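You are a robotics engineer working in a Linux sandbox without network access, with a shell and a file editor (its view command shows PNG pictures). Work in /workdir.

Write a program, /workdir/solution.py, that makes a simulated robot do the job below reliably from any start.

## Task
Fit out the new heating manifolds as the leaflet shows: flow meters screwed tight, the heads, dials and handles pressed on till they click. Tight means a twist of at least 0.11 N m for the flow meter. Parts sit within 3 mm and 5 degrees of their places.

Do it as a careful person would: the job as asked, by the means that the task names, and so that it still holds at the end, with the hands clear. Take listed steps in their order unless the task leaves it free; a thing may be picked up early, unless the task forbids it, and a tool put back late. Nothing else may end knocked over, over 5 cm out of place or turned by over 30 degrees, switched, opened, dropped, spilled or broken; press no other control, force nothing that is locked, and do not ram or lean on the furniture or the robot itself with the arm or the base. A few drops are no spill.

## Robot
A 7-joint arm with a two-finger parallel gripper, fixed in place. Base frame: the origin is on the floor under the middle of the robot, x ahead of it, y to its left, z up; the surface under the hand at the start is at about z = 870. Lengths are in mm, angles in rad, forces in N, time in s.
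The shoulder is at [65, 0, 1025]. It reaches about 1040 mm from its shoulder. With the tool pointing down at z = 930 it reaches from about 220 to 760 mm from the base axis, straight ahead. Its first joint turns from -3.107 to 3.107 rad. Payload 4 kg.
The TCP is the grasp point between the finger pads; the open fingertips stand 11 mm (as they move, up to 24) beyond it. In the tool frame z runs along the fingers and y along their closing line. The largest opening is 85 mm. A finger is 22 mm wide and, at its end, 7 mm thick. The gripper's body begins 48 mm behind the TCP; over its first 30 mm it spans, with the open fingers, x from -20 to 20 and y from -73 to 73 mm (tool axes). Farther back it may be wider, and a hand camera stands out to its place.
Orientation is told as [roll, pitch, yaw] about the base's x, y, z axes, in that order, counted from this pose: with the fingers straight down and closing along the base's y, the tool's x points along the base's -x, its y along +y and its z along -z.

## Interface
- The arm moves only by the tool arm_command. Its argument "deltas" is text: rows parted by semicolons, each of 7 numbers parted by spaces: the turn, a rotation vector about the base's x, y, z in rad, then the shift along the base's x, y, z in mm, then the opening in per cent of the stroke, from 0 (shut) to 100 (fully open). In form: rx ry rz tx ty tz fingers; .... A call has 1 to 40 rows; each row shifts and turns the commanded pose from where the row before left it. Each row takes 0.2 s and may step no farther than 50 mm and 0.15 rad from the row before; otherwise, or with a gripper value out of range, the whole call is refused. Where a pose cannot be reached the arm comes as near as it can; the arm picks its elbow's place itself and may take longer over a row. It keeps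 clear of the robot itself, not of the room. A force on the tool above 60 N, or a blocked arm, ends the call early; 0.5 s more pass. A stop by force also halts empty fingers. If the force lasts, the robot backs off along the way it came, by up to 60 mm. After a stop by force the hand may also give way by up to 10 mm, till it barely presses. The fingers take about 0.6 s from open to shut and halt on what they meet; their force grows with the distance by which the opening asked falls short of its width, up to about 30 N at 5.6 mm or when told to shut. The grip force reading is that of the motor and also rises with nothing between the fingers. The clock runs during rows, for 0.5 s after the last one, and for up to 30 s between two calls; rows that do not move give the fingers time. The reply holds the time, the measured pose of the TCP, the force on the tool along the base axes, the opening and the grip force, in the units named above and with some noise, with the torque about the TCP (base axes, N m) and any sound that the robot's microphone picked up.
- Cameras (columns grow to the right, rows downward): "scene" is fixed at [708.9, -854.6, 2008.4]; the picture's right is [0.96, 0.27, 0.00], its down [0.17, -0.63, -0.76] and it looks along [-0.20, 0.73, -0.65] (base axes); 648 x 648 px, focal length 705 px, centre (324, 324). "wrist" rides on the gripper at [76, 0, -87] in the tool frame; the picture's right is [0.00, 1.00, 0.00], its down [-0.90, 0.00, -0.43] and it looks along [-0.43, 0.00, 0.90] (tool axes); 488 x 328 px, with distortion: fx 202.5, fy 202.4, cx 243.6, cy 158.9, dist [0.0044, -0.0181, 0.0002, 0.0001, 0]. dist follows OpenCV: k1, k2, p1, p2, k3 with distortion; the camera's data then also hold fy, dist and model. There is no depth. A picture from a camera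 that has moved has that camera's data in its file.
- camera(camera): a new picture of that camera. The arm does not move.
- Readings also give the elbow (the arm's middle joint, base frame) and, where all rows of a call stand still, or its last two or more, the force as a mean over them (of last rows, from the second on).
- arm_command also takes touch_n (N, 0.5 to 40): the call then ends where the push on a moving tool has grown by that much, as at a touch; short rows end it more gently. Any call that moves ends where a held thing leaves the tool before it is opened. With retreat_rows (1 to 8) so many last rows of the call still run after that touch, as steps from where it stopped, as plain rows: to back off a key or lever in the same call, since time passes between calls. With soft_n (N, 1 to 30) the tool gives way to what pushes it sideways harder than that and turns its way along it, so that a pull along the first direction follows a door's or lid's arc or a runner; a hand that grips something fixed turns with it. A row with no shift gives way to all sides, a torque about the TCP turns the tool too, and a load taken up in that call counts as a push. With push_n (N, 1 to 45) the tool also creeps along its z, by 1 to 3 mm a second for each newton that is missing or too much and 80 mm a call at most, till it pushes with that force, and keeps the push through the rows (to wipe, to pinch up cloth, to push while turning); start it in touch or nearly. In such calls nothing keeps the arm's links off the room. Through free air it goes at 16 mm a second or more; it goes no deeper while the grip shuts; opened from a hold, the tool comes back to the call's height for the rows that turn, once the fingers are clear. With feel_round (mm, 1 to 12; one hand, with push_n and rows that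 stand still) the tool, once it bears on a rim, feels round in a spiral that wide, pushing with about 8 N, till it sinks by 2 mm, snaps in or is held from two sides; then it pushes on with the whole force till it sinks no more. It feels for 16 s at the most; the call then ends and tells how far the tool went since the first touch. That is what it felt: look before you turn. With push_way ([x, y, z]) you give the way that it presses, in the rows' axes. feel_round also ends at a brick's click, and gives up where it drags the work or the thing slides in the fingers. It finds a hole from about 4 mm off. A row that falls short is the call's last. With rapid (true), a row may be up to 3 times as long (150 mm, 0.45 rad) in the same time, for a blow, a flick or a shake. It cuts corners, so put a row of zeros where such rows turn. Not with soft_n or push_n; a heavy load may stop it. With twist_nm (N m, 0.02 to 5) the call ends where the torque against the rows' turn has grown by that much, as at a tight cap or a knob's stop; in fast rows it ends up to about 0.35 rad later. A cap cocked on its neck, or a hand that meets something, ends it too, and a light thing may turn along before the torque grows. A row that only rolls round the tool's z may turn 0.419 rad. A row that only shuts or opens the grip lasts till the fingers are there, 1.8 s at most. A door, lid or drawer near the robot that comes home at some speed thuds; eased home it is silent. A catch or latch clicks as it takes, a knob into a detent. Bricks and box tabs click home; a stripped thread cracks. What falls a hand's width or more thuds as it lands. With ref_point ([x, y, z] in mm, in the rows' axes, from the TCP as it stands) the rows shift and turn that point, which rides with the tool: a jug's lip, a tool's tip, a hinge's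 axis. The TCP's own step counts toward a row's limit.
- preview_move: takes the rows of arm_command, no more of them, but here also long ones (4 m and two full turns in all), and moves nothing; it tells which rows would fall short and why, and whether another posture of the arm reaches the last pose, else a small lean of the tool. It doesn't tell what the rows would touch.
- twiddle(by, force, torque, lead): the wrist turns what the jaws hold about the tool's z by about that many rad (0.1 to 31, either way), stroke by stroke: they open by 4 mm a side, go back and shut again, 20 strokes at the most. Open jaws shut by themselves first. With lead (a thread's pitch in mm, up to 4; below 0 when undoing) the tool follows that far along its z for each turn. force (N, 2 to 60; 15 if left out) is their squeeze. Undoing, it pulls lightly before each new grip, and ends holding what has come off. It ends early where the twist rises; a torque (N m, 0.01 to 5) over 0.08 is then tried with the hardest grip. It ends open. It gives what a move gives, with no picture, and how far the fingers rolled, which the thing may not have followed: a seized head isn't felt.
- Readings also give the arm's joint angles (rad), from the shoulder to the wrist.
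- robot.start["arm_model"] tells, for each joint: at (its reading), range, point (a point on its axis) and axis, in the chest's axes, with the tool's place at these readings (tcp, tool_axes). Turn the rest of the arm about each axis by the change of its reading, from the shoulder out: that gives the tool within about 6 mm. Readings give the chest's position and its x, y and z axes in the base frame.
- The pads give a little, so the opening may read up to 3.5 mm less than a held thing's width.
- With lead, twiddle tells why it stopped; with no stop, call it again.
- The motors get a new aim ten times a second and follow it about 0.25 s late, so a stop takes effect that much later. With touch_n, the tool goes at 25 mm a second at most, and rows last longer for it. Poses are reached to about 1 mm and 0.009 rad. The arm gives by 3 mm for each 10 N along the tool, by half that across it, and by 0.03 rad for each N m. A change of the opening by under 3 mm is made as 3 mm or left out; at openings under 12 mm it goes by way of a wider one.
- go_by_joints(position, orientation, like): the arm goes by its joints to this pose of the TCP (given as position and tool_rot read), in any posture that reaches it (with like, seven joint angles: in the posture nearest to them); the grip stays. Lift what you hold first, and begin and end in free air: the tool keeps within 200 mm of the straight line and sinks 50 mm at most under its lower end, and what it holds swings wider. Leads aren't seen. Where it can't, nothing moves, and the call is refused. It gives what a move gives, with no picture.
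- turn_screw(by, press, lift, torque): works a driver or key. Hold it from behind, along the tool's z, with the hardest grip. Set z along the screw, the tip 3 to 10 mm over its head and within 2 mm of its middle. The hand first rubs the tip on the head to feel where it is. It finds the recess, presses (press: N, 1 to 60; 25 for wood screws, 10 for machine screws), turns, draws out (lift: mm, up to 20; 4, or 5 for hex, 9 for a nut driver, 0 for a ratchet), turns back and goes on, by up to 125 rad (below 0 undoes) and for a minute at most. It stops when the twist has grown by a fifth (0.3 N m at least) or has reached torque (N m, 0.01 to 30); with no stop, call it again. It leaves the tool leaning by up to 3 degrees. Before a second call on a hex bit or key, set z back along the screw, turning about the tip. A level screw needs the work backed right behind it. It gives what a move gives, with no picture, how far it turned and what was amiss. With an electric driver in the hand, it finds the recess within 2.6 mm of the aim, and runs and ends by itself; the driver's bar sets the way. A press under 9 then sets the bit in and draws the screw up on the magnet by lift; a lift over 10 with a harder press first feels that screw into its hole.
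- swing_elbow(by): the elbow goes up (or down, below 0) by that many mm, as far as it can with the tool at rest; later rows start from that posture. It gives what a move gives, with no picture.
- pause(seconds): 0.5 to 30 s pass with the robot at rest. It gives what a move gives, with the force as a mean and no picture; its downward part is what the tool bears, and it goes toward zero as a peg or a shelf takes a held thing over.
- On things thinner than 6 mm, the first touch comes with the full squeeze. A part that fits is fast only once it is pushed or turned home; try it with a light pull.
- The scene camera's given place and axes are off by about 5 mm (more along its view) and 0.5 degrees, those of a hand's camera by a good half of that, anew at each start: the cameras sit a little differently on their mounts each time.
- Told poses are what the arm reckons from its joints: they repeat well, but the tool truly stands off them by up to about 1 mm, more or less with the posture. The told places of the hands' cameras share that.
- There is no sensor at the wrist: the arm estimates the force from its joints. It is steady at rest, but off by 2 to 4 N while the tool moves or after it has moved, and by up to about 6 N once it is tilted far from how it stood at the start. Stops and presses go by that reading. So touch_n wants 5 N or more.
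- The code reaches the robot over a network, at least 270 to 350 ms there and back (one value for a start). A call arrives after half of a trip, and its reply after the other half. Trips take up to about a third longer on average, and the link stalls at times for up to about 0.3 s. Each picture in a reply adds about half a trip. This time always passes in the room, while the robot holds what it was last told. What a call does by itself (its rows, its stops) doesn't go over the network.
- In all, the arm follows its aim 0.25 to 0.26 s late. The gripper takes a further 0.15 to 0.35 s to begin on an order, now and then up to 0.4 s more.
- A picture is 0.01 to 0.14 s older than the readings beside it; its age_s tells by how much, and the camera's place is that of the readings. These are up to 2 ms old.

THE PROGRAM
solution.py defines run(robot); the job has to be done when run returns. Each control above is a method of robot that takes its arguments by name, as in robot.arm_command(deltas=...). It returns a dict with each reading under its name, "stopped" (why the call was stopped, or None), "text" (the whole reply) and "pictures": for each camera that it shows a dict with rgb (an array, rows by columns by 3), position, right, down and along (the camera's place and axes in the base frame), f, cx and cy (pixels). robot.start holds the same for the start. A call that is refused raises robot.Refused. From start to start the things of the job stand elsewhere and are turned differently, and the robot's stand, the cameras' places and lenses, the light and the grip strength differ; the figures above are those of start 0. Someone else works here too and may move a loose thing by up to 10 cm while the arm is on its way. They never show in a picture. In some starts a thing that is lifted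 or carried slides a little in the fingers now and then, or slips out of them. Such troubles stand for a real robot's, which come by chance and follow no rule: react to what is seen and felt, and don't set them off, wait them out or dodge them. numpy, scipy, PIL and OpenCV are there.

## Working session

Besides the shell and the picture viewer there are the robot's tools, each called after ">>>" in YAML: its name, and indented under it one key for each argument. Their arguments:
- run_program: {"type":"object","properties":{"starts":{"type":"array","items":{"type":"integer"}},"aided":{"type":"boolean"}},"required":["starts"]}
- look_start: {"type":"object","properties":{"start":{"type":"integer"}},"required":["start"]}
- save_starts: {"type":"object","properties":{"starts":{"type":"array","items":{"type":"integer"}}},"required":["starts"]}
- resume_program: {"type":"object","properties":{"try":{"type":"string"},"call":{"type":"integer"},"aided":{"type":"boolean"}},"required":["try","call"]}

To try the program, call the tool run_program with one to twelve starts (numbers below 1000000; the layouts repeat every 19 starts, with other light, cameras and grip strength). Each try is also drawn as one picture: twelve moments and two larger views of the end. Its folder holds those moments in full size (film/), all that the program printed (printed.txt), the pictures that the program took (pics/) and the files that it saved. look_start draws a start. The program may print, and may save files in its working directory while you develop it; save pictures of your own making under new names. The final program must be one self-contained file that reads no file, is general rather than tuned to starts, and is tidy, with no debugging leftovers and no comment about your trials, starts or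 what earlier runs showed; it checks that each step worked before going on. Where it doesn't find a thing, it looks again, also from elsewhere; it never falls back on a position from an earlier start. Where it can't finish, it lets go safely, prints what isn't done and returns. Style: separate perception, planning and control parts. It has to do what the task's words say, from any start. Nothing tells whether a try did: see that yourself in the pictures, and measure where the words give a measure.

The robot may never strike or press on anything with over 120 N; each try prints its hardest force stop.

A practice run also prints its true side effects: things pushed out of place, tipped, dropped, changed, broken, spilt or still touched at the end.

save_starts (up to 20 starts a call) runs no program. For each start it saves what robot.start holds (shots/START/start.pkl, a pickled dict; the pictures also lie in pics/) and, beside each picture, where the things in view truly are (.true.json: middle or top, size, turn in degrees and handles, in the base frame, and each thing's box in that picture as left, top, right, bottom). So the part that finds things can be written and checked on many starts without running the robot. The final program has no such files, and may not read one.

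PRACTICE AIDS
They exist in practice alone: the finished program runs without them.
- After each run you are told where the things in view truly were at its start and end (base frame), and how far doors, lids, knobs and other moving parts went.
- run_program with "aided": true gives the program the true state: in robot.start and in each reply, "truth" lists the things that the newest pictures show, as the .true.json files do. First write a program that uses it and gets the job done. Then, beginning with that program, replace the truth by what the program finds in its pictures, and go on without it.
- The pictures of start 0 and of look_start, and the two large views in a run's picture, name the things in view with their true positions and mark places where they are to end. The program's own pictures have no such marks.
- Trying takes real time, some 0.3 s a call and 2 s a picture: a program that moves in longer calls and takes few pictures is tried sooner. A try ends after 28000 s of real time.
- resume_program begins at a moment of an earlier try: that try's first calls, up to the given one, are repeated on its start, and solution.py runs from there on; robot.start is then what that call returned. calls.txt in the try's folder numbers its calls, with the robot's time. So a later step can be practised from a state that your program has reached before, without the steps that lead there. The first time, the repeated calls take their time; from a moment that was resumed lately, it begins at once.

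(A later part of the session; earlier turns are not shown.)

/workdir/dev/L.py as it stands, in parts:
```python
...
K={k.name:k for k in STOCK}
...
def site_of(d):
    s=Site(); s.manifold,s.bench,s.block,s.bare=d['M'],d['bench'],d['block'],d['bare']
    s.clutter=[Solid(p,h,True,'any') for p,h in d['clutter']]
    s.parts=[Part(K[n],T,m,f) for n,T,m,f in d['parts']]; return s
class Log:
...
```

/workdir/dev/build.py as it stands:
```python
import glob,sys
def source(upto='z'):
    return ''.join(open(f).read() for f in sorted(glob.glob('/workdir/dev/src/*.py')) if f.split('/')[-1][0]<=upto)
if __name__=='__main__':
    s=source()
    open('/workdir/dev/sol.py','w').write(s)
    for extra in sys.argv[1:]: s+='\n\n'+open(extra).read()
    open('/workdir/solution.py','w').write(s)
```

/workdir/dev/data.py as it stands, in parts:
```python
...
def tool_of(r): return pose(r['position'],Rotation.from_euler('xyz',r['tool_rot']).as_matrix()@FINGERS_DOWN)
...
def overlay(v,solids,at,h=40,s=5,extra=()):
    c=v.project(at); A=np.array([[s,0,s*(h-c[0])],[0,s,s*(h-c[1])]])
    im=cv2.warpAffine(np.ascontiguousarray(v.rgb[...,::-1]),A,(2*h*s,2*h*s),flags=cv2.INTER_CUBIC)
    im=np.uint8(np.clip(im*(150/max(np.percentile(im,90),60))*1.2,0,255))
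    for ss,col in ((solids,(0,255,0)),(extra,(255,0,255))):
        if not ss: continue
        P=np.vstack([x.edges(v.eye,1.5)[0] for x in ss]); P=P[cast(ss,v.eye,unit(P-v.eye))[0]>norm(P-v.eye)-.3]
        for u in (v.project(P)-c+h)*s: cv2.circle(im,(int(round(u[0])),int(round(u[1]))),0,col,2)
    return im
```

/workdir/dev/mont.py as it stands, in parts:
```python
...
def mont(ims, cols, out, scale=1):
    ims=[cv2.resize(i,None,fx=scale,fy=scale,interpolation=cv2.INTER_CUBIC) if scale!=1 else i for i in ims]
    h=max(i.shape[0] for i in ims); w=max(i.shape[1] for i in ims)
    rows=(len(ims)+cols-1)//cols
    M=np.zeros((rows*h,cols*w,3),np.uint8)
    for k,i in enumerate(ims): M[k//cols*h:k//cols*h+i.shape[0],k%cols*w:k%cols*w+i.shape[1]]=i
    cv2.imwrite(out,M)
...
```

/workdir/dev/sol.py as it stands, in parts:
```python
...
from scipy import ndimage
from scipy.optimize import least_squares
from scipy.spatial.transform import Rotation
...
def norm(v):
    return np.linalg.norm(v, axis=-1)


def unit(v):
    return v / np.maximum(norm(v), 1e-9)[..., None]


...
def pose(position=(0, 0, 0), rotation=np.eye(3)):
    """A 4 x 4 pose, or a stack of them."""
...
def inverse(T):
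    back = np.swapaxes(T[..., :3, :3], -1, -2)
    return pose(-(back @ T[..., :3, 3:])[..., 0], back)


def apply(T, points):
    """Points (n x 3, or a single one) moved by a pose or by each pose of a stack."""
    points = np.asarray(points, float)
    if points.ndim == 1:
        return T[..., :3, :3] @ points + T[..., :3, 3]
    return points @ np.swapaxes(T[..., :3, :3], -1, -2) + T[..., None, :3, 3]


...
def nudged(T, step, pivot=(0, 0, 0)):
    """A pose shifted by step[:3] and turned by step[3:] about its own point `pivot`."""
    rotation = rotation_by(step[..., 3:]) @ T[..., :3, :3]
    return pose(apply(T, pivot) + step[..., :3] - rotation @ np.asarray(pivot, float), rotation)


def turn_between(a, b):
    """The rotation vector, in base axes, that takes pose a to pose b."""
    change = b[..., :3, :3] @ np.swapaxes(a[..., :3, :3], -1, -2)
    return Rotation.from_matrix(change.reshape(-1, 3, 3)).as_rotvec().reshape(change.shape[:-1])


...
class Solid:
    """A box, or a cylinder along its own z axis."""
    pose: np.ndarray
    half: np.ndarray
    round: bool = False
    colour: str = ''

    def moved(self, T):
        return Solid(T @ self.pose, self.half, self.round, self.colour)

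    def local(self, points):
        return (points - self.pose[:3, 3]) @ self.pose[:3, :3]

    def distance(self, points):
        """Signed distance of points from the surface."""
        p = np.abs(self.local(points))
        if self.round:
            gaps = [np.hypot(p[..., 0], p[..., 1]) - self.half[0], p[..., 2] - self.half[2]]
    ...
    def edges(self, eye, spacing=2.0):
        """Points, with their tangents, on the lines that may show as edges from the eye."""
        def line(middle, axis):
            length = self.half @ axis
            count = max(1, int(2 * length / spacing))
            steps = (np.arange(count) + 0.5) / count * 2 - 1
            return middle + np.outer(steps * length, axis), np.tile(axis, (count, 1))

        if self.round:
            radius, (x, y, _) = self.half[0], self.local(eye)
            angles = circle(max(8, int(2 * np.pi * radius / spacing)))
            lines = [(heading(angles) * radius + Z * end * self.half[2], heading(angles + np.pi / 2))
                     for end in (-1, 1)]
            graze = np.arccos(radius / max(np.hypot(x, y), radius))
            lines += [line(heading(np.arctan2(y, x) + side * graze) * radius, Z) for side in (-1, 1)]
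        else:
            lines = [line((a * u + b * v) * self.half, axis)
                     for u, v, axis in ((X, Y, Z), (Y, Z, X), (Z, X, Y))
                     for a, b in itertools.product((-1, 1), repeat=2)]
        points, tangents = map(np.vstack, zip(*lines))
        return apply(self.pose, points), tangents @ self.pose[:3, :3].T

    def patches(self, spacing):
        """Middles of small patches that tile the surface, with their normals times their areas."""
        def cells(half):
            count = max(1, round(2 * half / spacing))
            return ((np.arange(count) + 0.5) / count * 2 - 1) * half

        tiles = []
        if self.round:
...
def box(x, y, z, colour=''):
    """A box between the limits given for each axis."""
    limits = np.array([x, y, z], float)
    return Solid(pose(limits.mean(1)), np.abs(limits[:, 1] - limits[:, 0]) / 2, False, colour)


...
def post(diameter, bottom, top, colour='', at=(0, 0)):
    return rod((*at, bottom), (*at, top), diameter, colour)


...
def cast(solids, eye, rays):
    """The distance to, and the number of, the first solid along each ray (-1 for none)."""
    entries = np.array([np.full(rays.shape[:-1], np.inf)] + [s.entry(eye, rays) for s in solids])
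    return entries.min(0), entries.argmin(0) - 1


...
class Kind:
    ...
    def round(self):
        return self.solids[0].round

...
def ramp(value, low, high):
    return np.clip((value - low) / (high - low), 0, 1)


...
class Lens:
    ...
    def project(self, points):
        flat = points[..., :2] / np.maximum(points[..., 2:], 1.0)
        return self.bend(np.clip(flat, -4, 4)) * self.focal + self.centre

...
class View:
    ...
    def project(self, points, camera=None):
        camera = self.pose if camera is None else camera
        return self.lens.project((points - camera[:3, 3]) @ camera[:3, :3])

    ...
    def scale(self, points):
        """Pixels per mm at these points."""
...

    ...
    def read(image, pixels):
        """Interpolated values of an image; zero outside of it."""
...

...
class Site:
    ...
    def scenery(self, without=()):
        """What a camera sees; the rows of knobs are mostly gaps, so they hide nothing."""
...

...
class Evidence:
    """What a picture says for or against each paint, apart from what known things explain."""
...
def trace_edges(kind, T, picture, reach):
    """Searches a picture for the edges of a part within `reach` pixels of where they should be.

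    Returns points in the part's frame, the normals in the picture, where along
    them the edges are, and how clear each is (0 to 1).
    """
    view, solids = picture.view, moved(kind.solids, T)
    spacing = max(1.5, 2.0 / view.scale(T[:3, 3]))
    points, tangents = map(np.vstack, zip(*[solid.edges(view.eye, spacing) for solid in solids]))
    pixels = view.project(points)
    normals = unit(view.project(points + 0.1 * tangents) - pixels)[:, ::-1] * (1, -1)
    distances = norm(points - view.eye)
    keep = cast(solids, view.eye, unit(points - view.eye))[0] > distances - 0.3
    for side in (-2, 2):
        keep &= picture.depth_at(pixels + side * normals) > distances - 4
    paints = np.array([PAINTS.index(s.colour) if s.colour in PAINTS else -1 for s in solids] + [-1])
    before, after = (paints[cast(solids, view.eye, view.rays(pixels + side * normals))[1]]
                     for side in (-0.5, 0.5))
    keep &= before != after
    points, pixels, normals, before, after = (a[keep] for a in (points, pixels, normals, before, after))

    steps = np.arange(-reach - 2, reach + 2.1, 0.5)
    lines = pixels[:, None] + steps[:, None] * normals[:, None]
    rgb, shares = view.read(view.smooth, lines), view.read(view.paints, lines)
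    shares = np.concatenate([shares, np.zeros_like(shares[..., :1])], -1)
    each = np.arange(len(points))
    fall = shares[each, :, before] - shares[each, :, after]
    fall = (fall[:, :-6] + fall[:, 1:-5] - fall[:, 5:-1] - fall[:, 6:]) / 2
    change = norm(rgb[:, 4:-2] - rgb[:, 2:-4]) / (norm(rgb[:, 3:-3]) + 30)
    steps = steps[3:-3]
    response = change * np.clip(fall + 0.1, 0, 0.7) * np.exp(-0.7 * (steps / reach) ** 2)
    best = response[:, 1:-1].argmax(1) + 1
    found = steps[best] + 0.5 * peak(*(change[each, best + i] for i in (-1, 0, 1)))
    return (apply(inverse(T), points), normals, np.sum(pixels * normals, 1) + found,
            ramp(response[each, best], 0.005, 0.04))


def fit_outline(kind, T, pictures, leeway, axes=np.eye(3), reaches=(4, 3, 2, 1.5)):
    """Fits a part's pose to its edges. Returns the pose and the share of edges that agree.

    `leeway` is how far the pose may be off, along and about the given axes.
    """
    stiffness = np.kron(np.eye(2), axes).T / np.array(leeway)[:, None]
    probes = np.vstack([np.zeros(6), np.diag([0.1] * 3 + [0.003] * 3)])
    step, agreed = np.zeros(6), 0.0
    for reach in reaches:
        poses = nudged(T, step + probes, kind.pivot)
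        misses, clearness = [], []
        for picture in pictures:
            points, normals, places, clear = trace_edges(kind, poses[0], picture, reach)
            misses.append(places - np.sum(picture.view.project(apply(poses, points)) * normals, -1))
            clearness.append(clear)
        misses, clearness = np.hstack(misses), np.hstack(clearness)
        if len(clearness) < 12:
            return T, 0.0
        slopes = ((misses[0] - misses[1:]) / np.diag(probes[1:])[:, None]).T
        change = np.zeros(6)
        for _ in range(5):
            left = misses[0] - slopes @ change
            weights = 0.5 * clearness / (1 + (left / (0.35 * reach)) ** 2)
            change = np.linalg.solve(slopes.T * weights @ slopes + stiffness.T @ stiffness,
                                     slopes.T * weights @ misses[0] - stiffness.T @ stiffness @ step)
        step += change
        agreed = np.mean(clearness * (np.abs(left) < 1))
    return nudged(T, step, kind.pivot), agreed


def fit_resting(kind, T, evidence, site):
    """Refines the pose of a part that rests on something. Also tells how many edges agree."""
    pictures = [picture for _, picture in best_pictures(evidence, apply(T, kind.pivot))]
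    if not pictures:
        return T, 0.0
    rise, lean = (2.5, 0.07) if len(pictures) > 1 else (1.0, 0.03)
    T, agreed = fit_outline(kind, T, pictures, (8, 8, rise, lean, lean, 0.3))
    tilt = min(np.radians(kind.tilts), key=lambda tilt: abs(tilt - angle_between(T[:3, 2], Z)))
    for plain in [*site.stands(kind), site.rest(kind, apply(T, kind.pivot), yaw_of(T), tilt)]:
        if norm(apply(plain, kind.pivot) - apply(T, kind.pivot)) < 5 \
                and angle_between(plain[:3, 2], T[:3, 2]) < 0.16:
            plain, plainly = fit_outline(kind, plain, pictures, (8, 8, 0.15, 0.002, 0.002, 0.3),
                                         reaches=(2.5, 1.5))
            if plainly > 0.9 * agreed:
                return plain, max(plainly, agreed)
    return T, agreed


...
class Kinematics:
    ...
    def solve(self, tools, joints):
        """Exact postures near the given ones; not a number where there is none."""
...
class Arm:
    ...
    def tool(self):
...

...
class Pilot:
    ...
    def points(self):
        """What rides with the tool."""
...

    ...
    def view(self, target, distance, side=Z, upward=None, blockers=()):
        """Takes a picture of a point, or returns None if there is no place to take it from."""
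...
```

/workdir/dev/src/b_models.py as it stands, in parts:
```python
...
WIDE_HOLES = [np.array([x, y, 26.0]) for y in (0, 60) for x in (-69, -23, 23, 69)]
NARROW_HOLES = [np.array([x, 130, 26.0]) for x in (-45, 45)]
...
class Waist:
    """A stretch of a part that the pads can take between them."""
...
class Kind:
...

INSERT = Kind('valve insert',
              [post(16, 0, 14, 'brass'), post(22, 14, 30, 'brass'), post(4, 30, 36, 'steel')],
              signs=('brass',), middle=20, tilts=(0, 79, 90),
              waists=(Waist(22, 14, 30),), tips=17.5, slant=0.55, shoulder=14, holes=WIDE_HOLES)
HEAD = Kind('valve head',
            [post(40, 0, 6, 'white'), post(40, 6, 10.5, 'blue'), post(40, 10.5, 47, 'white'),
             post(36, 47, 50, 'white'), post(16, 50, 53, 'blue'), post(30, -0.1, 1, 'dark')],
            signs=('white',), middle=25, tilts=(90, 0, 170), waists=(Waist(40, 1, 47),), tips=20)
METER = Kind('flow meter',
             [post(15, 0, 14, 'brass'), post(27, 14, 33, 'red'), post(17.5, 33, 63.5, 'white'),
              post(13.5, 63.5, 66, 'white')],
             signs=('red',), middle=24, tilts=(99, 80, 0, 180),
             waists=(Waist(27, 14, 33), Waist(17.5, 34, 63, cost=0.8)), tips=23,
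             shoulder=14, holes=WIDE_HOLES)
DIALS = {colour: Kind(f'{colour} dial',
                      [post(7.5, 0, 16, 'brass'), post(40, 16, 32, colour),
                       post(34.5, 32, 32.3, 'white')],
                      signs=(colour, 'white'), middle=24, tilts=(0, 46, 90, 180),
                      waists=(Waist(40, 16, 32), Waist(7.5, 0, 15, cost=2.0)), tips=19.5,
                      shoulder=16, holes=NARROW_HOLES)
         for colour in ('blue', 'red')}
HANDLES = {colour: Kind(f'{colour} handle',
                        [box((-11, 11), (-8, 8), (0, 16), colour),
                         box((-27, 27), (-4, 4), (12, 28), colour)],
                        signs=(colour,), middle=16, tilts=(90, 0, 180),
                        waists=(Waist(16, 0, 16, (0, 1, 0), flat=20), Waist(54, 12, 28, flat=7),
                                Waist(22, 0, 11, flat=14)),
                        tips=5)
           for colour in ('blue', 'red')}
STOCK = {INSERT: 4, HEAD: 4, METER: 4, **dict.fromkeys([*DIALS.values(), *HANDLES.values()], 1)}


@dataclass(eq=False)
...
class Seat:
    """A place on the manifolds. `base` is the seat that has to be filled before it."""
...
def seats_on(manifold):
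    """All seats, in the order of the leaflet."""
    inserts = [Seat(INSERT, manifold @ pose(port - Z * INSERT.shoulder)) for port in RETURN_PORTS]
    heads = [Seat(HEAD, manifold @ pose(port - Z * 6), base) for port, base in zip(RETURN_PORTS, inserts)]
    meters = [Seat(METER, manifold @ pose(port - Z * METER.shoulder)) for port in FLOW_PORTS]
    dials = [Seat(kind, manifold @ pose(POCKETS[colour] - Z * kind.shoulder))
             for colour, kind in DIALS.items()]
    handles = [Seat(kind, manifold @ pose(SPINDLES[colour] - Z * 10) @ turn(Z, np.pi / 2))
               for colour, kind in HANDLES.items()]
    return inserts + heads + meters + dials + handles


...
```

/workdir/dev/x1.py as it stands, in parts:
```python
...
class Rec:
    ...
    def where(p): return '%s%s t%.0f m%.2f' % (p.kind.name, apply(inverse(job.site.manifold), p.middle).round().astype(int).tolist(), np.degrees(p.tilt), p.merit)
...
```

View /workdir/dev/a.png

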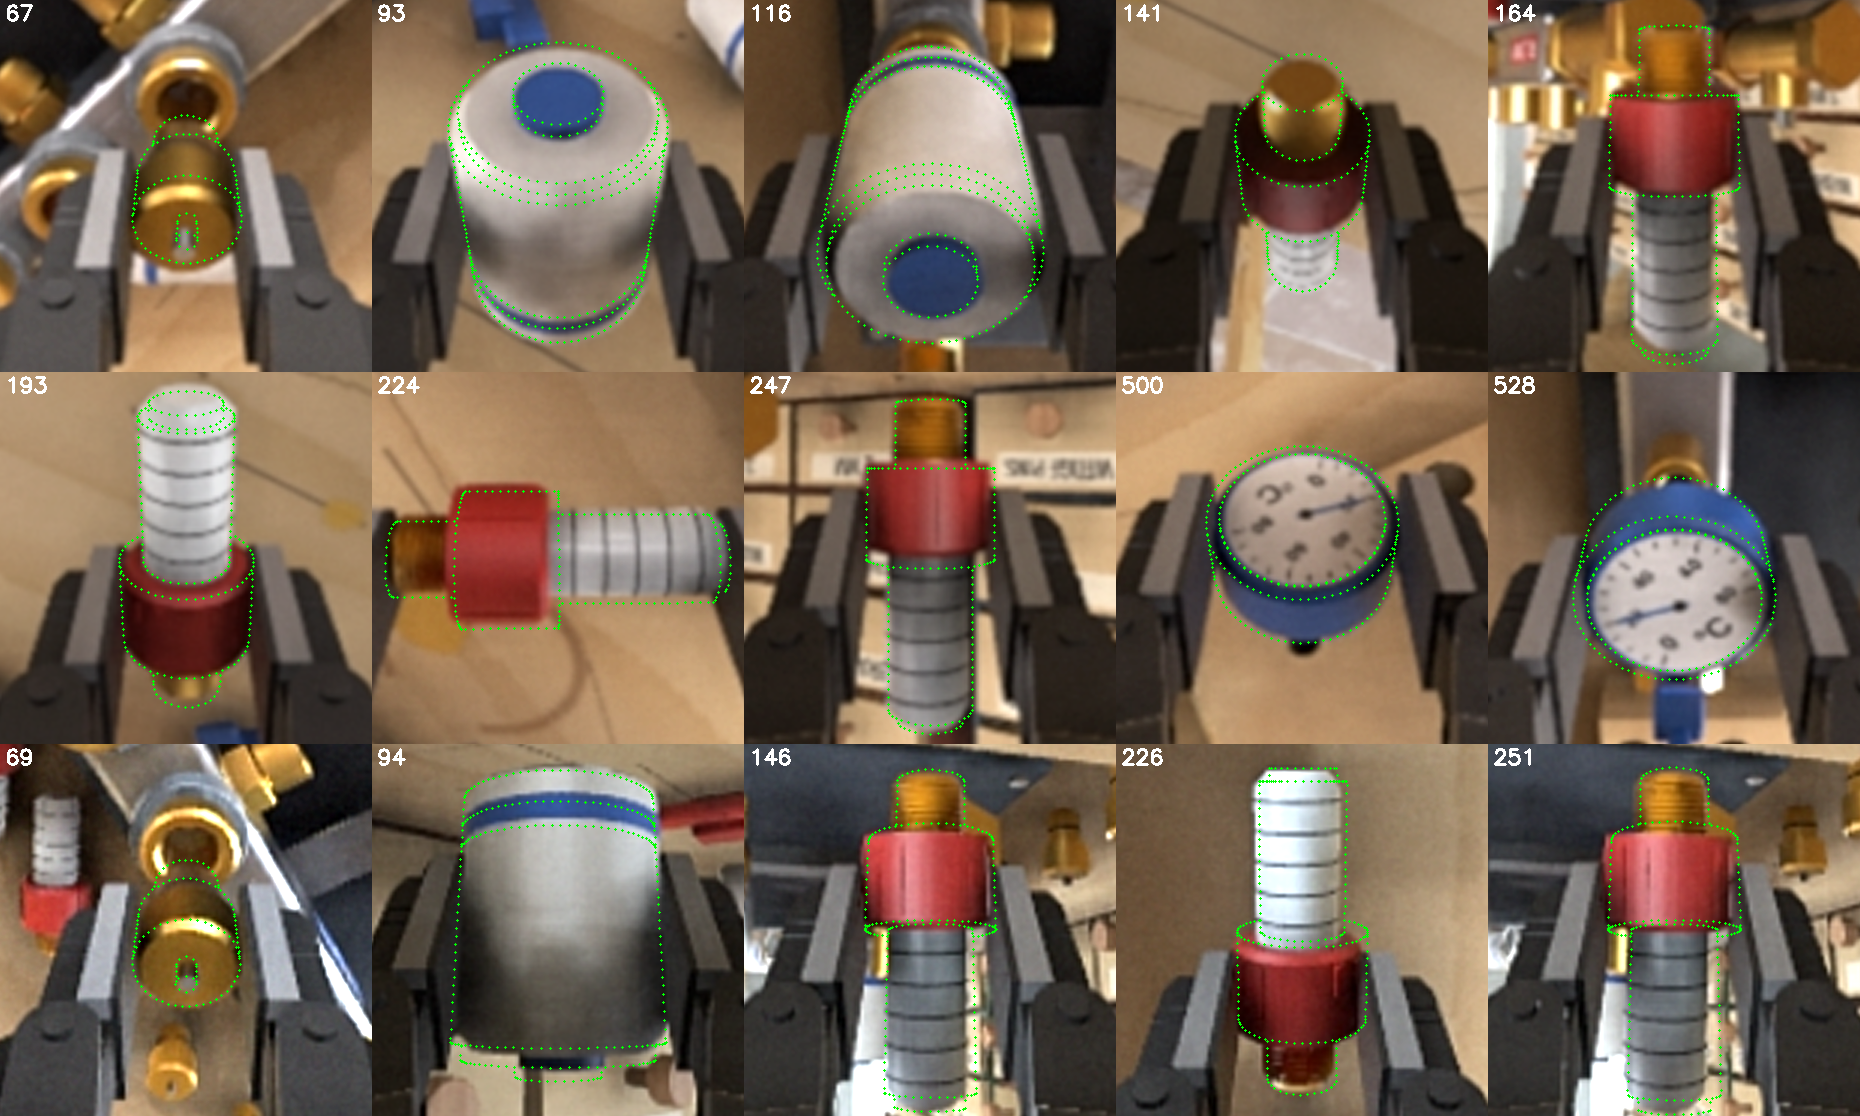

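```bash
cd /workdir && export OMP_NUM_THREADS=1 && python3 - <<'EOF'
p='dev/src/a_geometry.py'; s=open(p).read()
s=s.replace('''    """A box, or a cylinder along its own z axis."""
    pose: np.ndarray
    half: np.ndarray
    round: bool = False
    colour: str = ''

    def moved(self, T):
        return Solid(T @ self.pose, self.half, self.round, self.colour)
''','''    """A box, or a cylinder along its own z axis. The bevels round off its lower and upper edges."""
    pose: np.ndarray
    half: np.ndarray
    round: bool = False
    colour: str = ''
    bevels: tuple = (0, 0)

    def moved(self, T):
        return Solid(T @ self.pose, self.half, self.round, self.colour, self.bevels)

    def rounded(self, *bevels):
        return replace(self, bevels=bevels)
''')
s=s.replace('''        """Points, with their tangents, on the lines that may show as edges from the eye."""
''','''        """Points on the lines that may show as edges from the eye.

        Also returns their tangents, and how the bevels seem to shift them.
        """
''')
s=s.replace('''        points, tangents = map(np.vstack, zip(*lines))
        return apply(self.pose, points), tangents @ self.pose[:3, :3].T
''','''        points, tangents = map(np.vstack, zip(*lines))
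        corners = np.sign(points) * (1 - np.abs(tangents))
        if self.round:
            corners[:, :2] = unit(points[:, :2])
        across = unit(np.cross(tangents, points - self.local(eye)))
        jut = np.sum(corners * across, 1)
        insets = np.where(points[:, 2] > 0, *self.bevels[::-1]) * (np.clip(jut, -1, 1) - jut)
        axes = self.pose[:3, :3].T
        return apply(self.pose, points), tangents @ axes, insets[:, None] * across @ axes
''')
open(p,'w').write(s)
p='dev/src/e_parts.py'; s=open(p).read()
s=s.replace('''    Returns points in the part's frame, the normals in the picture, where along
    them the edges are, and how clear each is (0 to 1).
''','''    Returns points in the part's frame, the normals in the picture, where along them
    the edges are, how clear each is (0 to 1), and which way along them is outward.
''')
s=s.replace("points, tangents = map(np.vstack, zip(*[solid.edges(view.eye, spacing) for solid in solids]))","points, tangents, insets = map(np.vstack, zip(*[solid.edges(view.eye, spacing) for solid in solids]))")
s=s.replace('''    points, pixels, normals, before, after = (a[keep] for a in (points, pixels, normals, before, after))
''','''    points, normals, before, after = (a[keep] for a in (points + insets, normals, before, after))
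    pixels = view.project(points)
''')
s=s.replace('''            ramp(response[each, best], 0.005, 0.04))
''','''            ramp(response[each, best], 0.005, 0.04), 1.0 * (after < 0) - (before < 0))
''')
a=s.index('def fit_outline'); b=s.index('def fit_resting')
s=s[:a]+'''def fit_outline(kind, T, pictures, leeway, axes=np.eye(3), reaches=(4, 3, 2, 1.5)):
    """Fits a part's pose to its edges. Returns the pose and the share of edges that agree.

    `leeway` is how far the pose may be off, along and about the given axes. A seventh
    unknown is by how many pixels blur and glare make the part look swollen.
    """
    stiffness = block_diag(axes, axes, 1).T / np.r_[leeway, 0.25][:, None]
    prior = stiffness.T @ stiffness
    probes = np.vstack([np.zeros(6), np.diag([0.1] * 3 + [0.003] * 3)])
    step, agreed = np.zeros(7), 0.0
    for reach in reaches:
        poses = nudged(T, step[:6] + probes, kind.pivot)
        traces = []
        for picture in pictures:
            points, normals, places, *rest = trace_edges(kind, poses[0], picture, reach)
            traces.append((places - np.sum(picture.view.project(apply(poses, points)) * normals, -1), *rest))
        misses, clearness, outward = map(np.hstack, zip(*traces))
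        if len(clearness) < 12:
            return T, 0.0
        slopes = np.vstack([(misses[0] - misses[1:]) / np.diag(probes[1:])[:, None], outward]).T
        miss, change = misses[0] - step[6] * outward, np.zeros(7)
        for _ in range(5):
            left = miss - slopes @ change
            weighted = slopes.T * 0.5 * clearness / (1 + (left / (0.35 * reach)) ** 2)
            change = np.linalg.solve(weighted @ slopes + prior, weighted @ miss - prior @ step)
        step += change
        agreed = np.mean(clearness * (np.abs(left) < 1))
    return nudged(T, step[:6], kind.pivot), agreed


'''+s[b:]
open(p,'w').write(s)
p='dev/src/a_geometry.py'; s=open(p).read()
s=s.replace("from scipy.optimize import","from scipy.linalg import block_diag\nfrom scipy.optimize import")
open(p,'w').write(s)
p='dev/data.py'; s=open(p).read()
s=s.replace("P=np.vstack([x.edges(v.eye,1.5)[0] for x in ss]); P=P[cast(ss,v.eye,unit(P-v.eye))[0]>norm(P-v.eye)-.3]","P,_,I=map(np.vstack,zip(*[x.edges(v.eye,1.5) for x in ss])); P=(P+I)[cast(ss,v.eye,unit(P-v.eye))[0]>norm(P-v.eye)-.3]")
open(p,'w').write(s)
EOF
python3 dev/build.py; cat > dev/m1.py <<'EOF'
# joint fit of model dimensions on logged pictures
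from L import *
import sol
def meter(p): return [post(p['td'],0,p['a'],'brass').rounded(p['tb'],0),post(27,p['a'],p['b'],'red').rounded(p['cb0'],p['cb1']),post(p['ud'],p['b'],66,'white').rounded(0,p['ub'])]
def head(p): return [post(p['d0'],0,p['a'],'white').rounded(p['b0'],0),post(p['d1'],p['a'],p['b'],'blue'),post(p['d2'],p['b'],p['c'],'white').rounded(0,p['b1']),post(p['bd'],p['c'],53,'blue').rounded(0,p['b2']),post(30,-.1,1,'dark')]
def insert(p): return [post(p['td'],0,p['a'],'brass').rounded(p['tb'],0),post(22,p['a'],p['b'],'brass').rounded(p['b0'],p['b1']),post(4,p['b'],36,'steel')]
def dial(p,c): return [post(p['td'],0,p['a'],'brass'),post(40,p['a'],p['b'],c).rounded(p['b0'],p['b1']),post(p['fd'],p['b'],p['b']+.3,'white')]
def handle(p,c): return [box((-p['hx'],p['hx']),(-8,8),(0,p['h']),c).rounded(p['hb'],p['hb']),box((-27,27),(-p['wy'],p['wy']),(p['a'],28),c).rounded(p['wb'],p['wb'])]
MODELS={'meter':(meter,dict(td=15,a=12.5,b=31.5,tb=1,cb0=.5,cb1=1.5,ud=17.5,ub=3)),
 'head':(head,dict(d0=40,d1=40,d2=40,a=6,b=10.5,c=50,b0=.5,b1=3,bd=16,b2=.5)),
 'insert':(insert,dict(td=16,a=14,b=30,tb=1,b0=.5,b1=1)),
 'dial':(dial,dict(td=7.5,a=16,b=32,b0=.5,b1=1,fd=34.5)),
 'handle':(handle,dict(hx=11,h=16,hb=.5,wy=3.5,a=12,wb=2))}
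name=sys.argv[1]; build,P=MODELS[name]; P0=dict(P)
def kind_of(k,p): return replace(k,solids=build(p,k.name.split()[0]) if name in('dial','handle') else build(p))
data=[]
for tag in ('13_2','13_4','13_9'):
    L=Log(tag); seen=set()
    for n,kw,r in L.inhand:
        if name not in kw['kind']: continue
        m=max(x for x,_,_ in L.sites if x<=n)
        if m in seen: continue
        seen.add(m); v=L.view(n); top=abs((inverse(v.tool)@r['T'])[2,2])>.99
        data.append([K[kw['kind']],r['T'],Evidence(v,[]),(1,.5,.7,.02,.02,.02) if top else (1.5,.5,1.5,.02,.12,.02),v.tool[:3,:3],r['T']])
    for n,kw,r in L.sites:
        if kw['tag']!='pick': continue
        site=site_of(r); p=site.parts[kw['part']]
        if name in p.kind.name and n in L.pics and p.merit>.7 and min(abs(np.degrees(p.tilt)-t) for t in (0,90,99))<.5:
            data.append([p.kind,p.pose,Evidence(L.view(n),site.scenery([p])),(3,3,.3,.005,.005,.1),np.eye(3),p.pose])
print(len(data))
keys=list(P)
for it in range(5):
    H=np.zeros((len(keys),)*2); g=np.zeros(len(keys)); A=[]
    for d in data:
        k0,T0,ev,lee,axes,_=d; k=kind_of(k0,P); T,a=fit_outline(k,T0,[ev],lee,axes); d[5]=T; A.append(a)
        if a<.5: continue
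        v=ev.view; pts,nr,pl,cl,out=trace_edges(k,T,ev,2.5)
        sp=max(1.5,2/v.scale(T[:3,3])); eye=apply(inverse(T),v.eye)
        def allp(p):
            e=[s.edges(eye,sp) for s in kind_of(k0,p).solids]; return np.vstack([x[0]+x[2] for x in e])
        base=allp(P); idx=norm(base[None]-pts[:,None]).argmin(1)
        f=lambda T,q: np.sum(v.project(apply(T,q))*nr,1)
        r=pl-f(T,pts); J=[]
        for key in keys:
            for e in (.01,-.01):
                q=allp({**P,key:P[key]+e})
                if len(q)==len(base) and np.abs(q-base).max()<.1: break
            else: q=base
            J.append((f(T,q[idx])-f(T,base[idx]))/e)
        J=np.array(J).T; st=np.kron(np.eye(2),axes)
        Jp=np.array([(f(nudged(T,st[:,i]*1e-3,k.pivot),pts)-f(T,pts))/1e-3 for i in range(6)]+[out]).T
        x0=np.r_[(apply(T-T0,k.pivot))@axes,turn_between(T0,T)@axes,0]; Pr=np.diag(1/np.r_[lee,.2]**2)
        w=.5*cl/(1+(r/.8)**2)
        Hp=Jp.T*w@Jp+Pr; gp=Jp.T*w@r-Pr@x0; C=J.T*w@Jp
        H+=J.T*w@J-C@np.linalg.solve(Hp,C.T); g+=J.T*w@r-C@np.linalg.solve(Hp,gp)
    x=np.array([P[k]-P0[k] for k in keys]); dx=np.linalg.solve(H+np.eye(len(keys))/2,g-x/2)
    for k,e in zip(keys,dx): P[k]=max(P[k]+e,0)
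print(name,'agree %.2f'%np.median(A),{k:round(float(P[k]),1) for k in keys},np.sqrt(np.diag(np.linalg.inv(H+np.eye(len(keys))/2))).round(1))
E=np.array([apply(d[5]-d[1],d[0].pivot)@d[4] for d in data if d[3][0]<2]); print(' inhand shift median',np.median(E,0).round(1),'mad',np.median(abs(E-np.median(E,0)),0).round(1))
EOF
for k in meter head insert dial handle; do python3 dev/m1.py $k; done
```

```text
27
meter agree 0.84 {'td': 15.1, 'a': 13.1, 'b': 31.6, 'tb': 2.6, 'cb0': 0.6, 'cb1': 2.9, 'ud': 17.3, 'ub': 3.1} [0.2 0.1 0.2 0.5 0.4 0.5 0.1 0.4]
 inhand shift median [-0.1 -0.3 -0.2] mad [0.6 0.4 0.4]
12
head agree 0.92 {'d0': 40.4, 'd1': 40.4, 'd2': 40.6, 'a': 6.3, 'b': 10.7, 'c': 50.3, 'b0': 2.1, 'b1': 5.9, 'bd': 15.7, 'b2': 0.2} [0.2 0.2 0.2 0.2 0.2 0.2 0.5 0.5 0.2 0.5]
 inhand shift median [-0.6 -0.  -0. ] mad [0.2 0.3 0.3]
5
insert agree 0.64 {'td': 15.3, 'a': 15.0, 'b': 31.2, 'tb': 1.2, 'b0': 1.3, 'b1': 2.0} [0.8 1.1 0.7 1.2 1.2 0.9]
 inhand shift median [-0.3  0.2 -0.1] mad [0.1 0.1 0. ]
8
dial agree 0.88 {'td': 7.2, 'a': 16.6, 'b': 32.1, 'b0': 0.4, 'b1': 2.6, 'fd': 34.8} [0.8 0.6 0.5 0.8 0.4 0.2]
 inhand shift median [-0.2  0.4  0.2] mad [0.4 0.2 0.1]
29
handle agree 0.91 {'hx': 10.9, 'h': 16.0, 'hb': 2.2, 'wy': 3.2, 'a': 11.7, 'wb': 3.4} [0.1 0.6 0.6 0.1 0.1 0.3]
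 inhand shift median [-0.1 -0.1  0.2] mad [0.4 0.3 0.2]
```

```bash
cd /workdir && export OMP_NUM_THREADS=1 && python3 - <<'EOF'
p='dev/src/b_models.py'; s=open(p).read()
a=s.index("INSERT = Kind("); b=s.index("STOCK = ")
s=s[:a]+'''INSERT = Kind('valve insert',
              [post(15.5, 0, 14.5, 'brass').rounded(1.2, 0), post(22, 14.5, 30.7, 'brass').rounded(1, 1.6),
               post(4, 30.7, 36, 'steel')],
              signs=('brass',), middle=20, tilts=(0, 79), waists=(Waist(22, 15, 30),),
              tips=17.5, slant=0.55, shoulder=14.5, holes=WIDE_HOLES)
HEAD = Kind('valve head',
            [post(40.2, 0, 6.2, 'white').rounded(1.8, 0), post(40.2, 6.2, 10.7, 'blue'),
             post(40.2, 10.7, 50.2, 'white').rounded(0, 5.5), post(15.7, 50.2, 53, 'blue'),
             post(30, -0.1, 1, 'dark')],
            signs=('white',), middle=25, tilts=(90, 0, 170), waists=(Waist(40, 1, 47),), tips=20)
METER = Kind('flow meter',
             [post(15, 0, 13, 'brass').rounded(2, 0), post(27, 13, 31.6, 'red').rounded(0.5, 2.7),
              post(17.3, 31.6, 66, 'white').rounded(0, 3.1)],
             signs=('red',), middle=24, tilts=(98.5, 0, 180),
             waists=(Waist(27, 13, 31), Waist(17, 33, 63, cost=0.8)),
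             tips=22, shoulder=13, holes=WIDE_HOLES)
DIALS = {colour: Kind(f'{colour} dial',
                      [post(7.3, 0, 16.2, 'brass'), post(40, 16.2, 32, colour).rounded(0.5, 2.6),
                       post(34.8, 32, 32.3, 'white')],
                      signs=(colour, 'white'), middle=24, tilts=(0, 46, 90, 180),
                      waists=(Waist(40, 16, 32), Waist(7.5, 0, 15, cost=2.0)),
                      tips=19, shoulder=16, holes=NARROW_HOLES)
         for colour in ('blue', 'red')}
HANDLES = {colour: Kind(f'{colour} handle',
                        [box((-11, 11), (-8, 8), (0, 16), colour).rounded(1.8, 1.8),
                         box((-27, 27), (-3.2, 3.2), (11.8, 28), colour).rounded(3.2, 3.2)],
                        signs=(colour,), middle=16, tilts=(90, 0, 180),
                        waists=(Waist(16, 0, 16, (0, 1, 0), flat=20), Waist(54, 12, 28, flat=6),
                                Waist(22, 0, 11, flat=14)),
                        tips=4)
           for colour in ('blue', 'red')}
'''+s[b:]
s=s.replace("meters = [Seat(METER, manifold @ pose(port - Z * METER.shoulder))","meters = [Seat(METER, manifold @ pose(port - Z * 12))")
open(p,'w').write(s)
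EOF
python3 dev/build.py; cat > dev/i6.py <<'EOF'
from L import *
def brief(L,a,b):
    M=inverse(L.sites[0][2]['M']); out=[]
    for n in range(a,b+1):
        name,kw,r=L.calls[n]
        if name=='camera' or isinstance(r,str): continue
        out.append('%d %s t%.1f %s w%.1f %s %s'%(n,name[:3],r['time'],(M@tool_of(r))[:3,3].round().astype(int).tolist(),r['grip_width'],(r.get('stopped') or '')[:48],r.get('heard') or ''))
    print(' | '.join(out))
if __name__=='__main__':
    L=Log('13_2')
    for a,b in ((245,251),(353,357),(402,409),(458,463)): brief(L,a,b)
    ims=[L.view(n).rgb[...,::-1] for n in (351,399,410,434)if n in L.pics]
    L=Log('13_4')
    for a,b in ((290,297),(441,445)): brief(L,a,b)
    L=Log('12_2')
    for a,b in ((222,228),): brief(L,a,b)
    mont(ims,4,'dev/a.png')
EOF
python3 dev/i6.py
```

```text
245 arm t693.7 [58, -542, 26] w16.1   | 246 arm t695.5 [58, -542, 71] w16.1   | 247 arm t696.8 [58, -542, 131] w0.0 stopped in row 2: the held thing left the tool;   | 248 go_ t699.3 [88, -363, 188] w0.0   | 249 go_ t702.5 [122, -131, 188] w0.0   | 250 go_ t705.6 [42, 65, 181] w0.0   | 251 arm t707.0 [41, 64, 130] w0.0  
353 arm t903.9 [218, -616, 27] w44.0   | 354 arm t906.0 [218, -616, 27] w27.9   | 355 arm t907.9 [182, -616, 56] w0.0 stopped in row 5: the held thing left the tool;   | 356 arm t909.3 [182, -615, 135] w0.0   | 357 go_ t913.0 [166, -600, 139] w0.0  
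402 arm t1009.6 [189, -616, 26] w27.9   | 403 arm t1011.4 [189, -617, 71] w27.9   | 404 arm t1012.6 [189, -616, 130] w27.9   | 405 go_ t1015.3 [168, -568, 159] w27.9   | 406 go_ t1017.9 [137, -544, 207] w27.9   | 407 go_ t1021.1 [91, -547, 152] w27.9   | 408 go_ t1024.4 [82, -547, 133] w27.9   | 409 arm t1026.0 [82, -547, 63] w18.0  
458 arm t1114.1 [16, -451, 28] w53.9   | 459 arm t1115.9 [16, -450, 73] w53.9   | 460 arm t1117.2 [17, -450, 133] w53.9   | 461 go_ t1119.9 [22, -484, 235] w53.9   | 462 go_ t1123.2 [125, -549, 130] w53.9   | 463 arm t1124.9 [124, -548, 60] w0.0 stopped in row 4: the held thing left the tool;  thud
290 arm t720.1 [5, 22, 40] w66.0   | 291 arm t721.9 [5, 22, 85] w66.0   | 292 arm t723.6 [5, 22, 185] w66.0   | 293 go_ t727.8 [63, 15, 183] w66.0   | 294 go_ t731.9 [121, -4, 176] w66.0   | 295 go_ t734.8 [148, 27, 138] w43.5 the held thing left the tool; the commanded pose thud | 296 go_ t736.1 [152, 30, 132] w0.0   | 297 arm t737.8 [153, 31, 62] w0.0  
441 arm t1119.8 [-63, 441, 41] w56.5   | 442 arm t1122.0 [-63, 441, 41] w39.5   | 443 arm t1123.7 [-63, 442, 87] w5.2 stopped in row 5: the held thing left the tool;   | 444 arm t1125.0 [-63, 441, 147] w0.0   | 445 go_ t1128.8 [8, 336, 166] w0.0  
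222 arm t458.0 [164, -172, 28] w26.7   | 223 arm t459.8 [164, -172, 74] w26.7   | 224 arm t460.7 [164, -172, 81] w0.0 stopped in row 1: the held thing left the tool;   | 225 go_ t464.1 [117, -82, 147] w0.0   | 226 go_ t467.9 [56, 69, 143] w0.0   | 227 go_ t471.6 [-43, 175, 144] w0.0   | 228 arm t473.0 [-44, 176, 84] w0.0  
```

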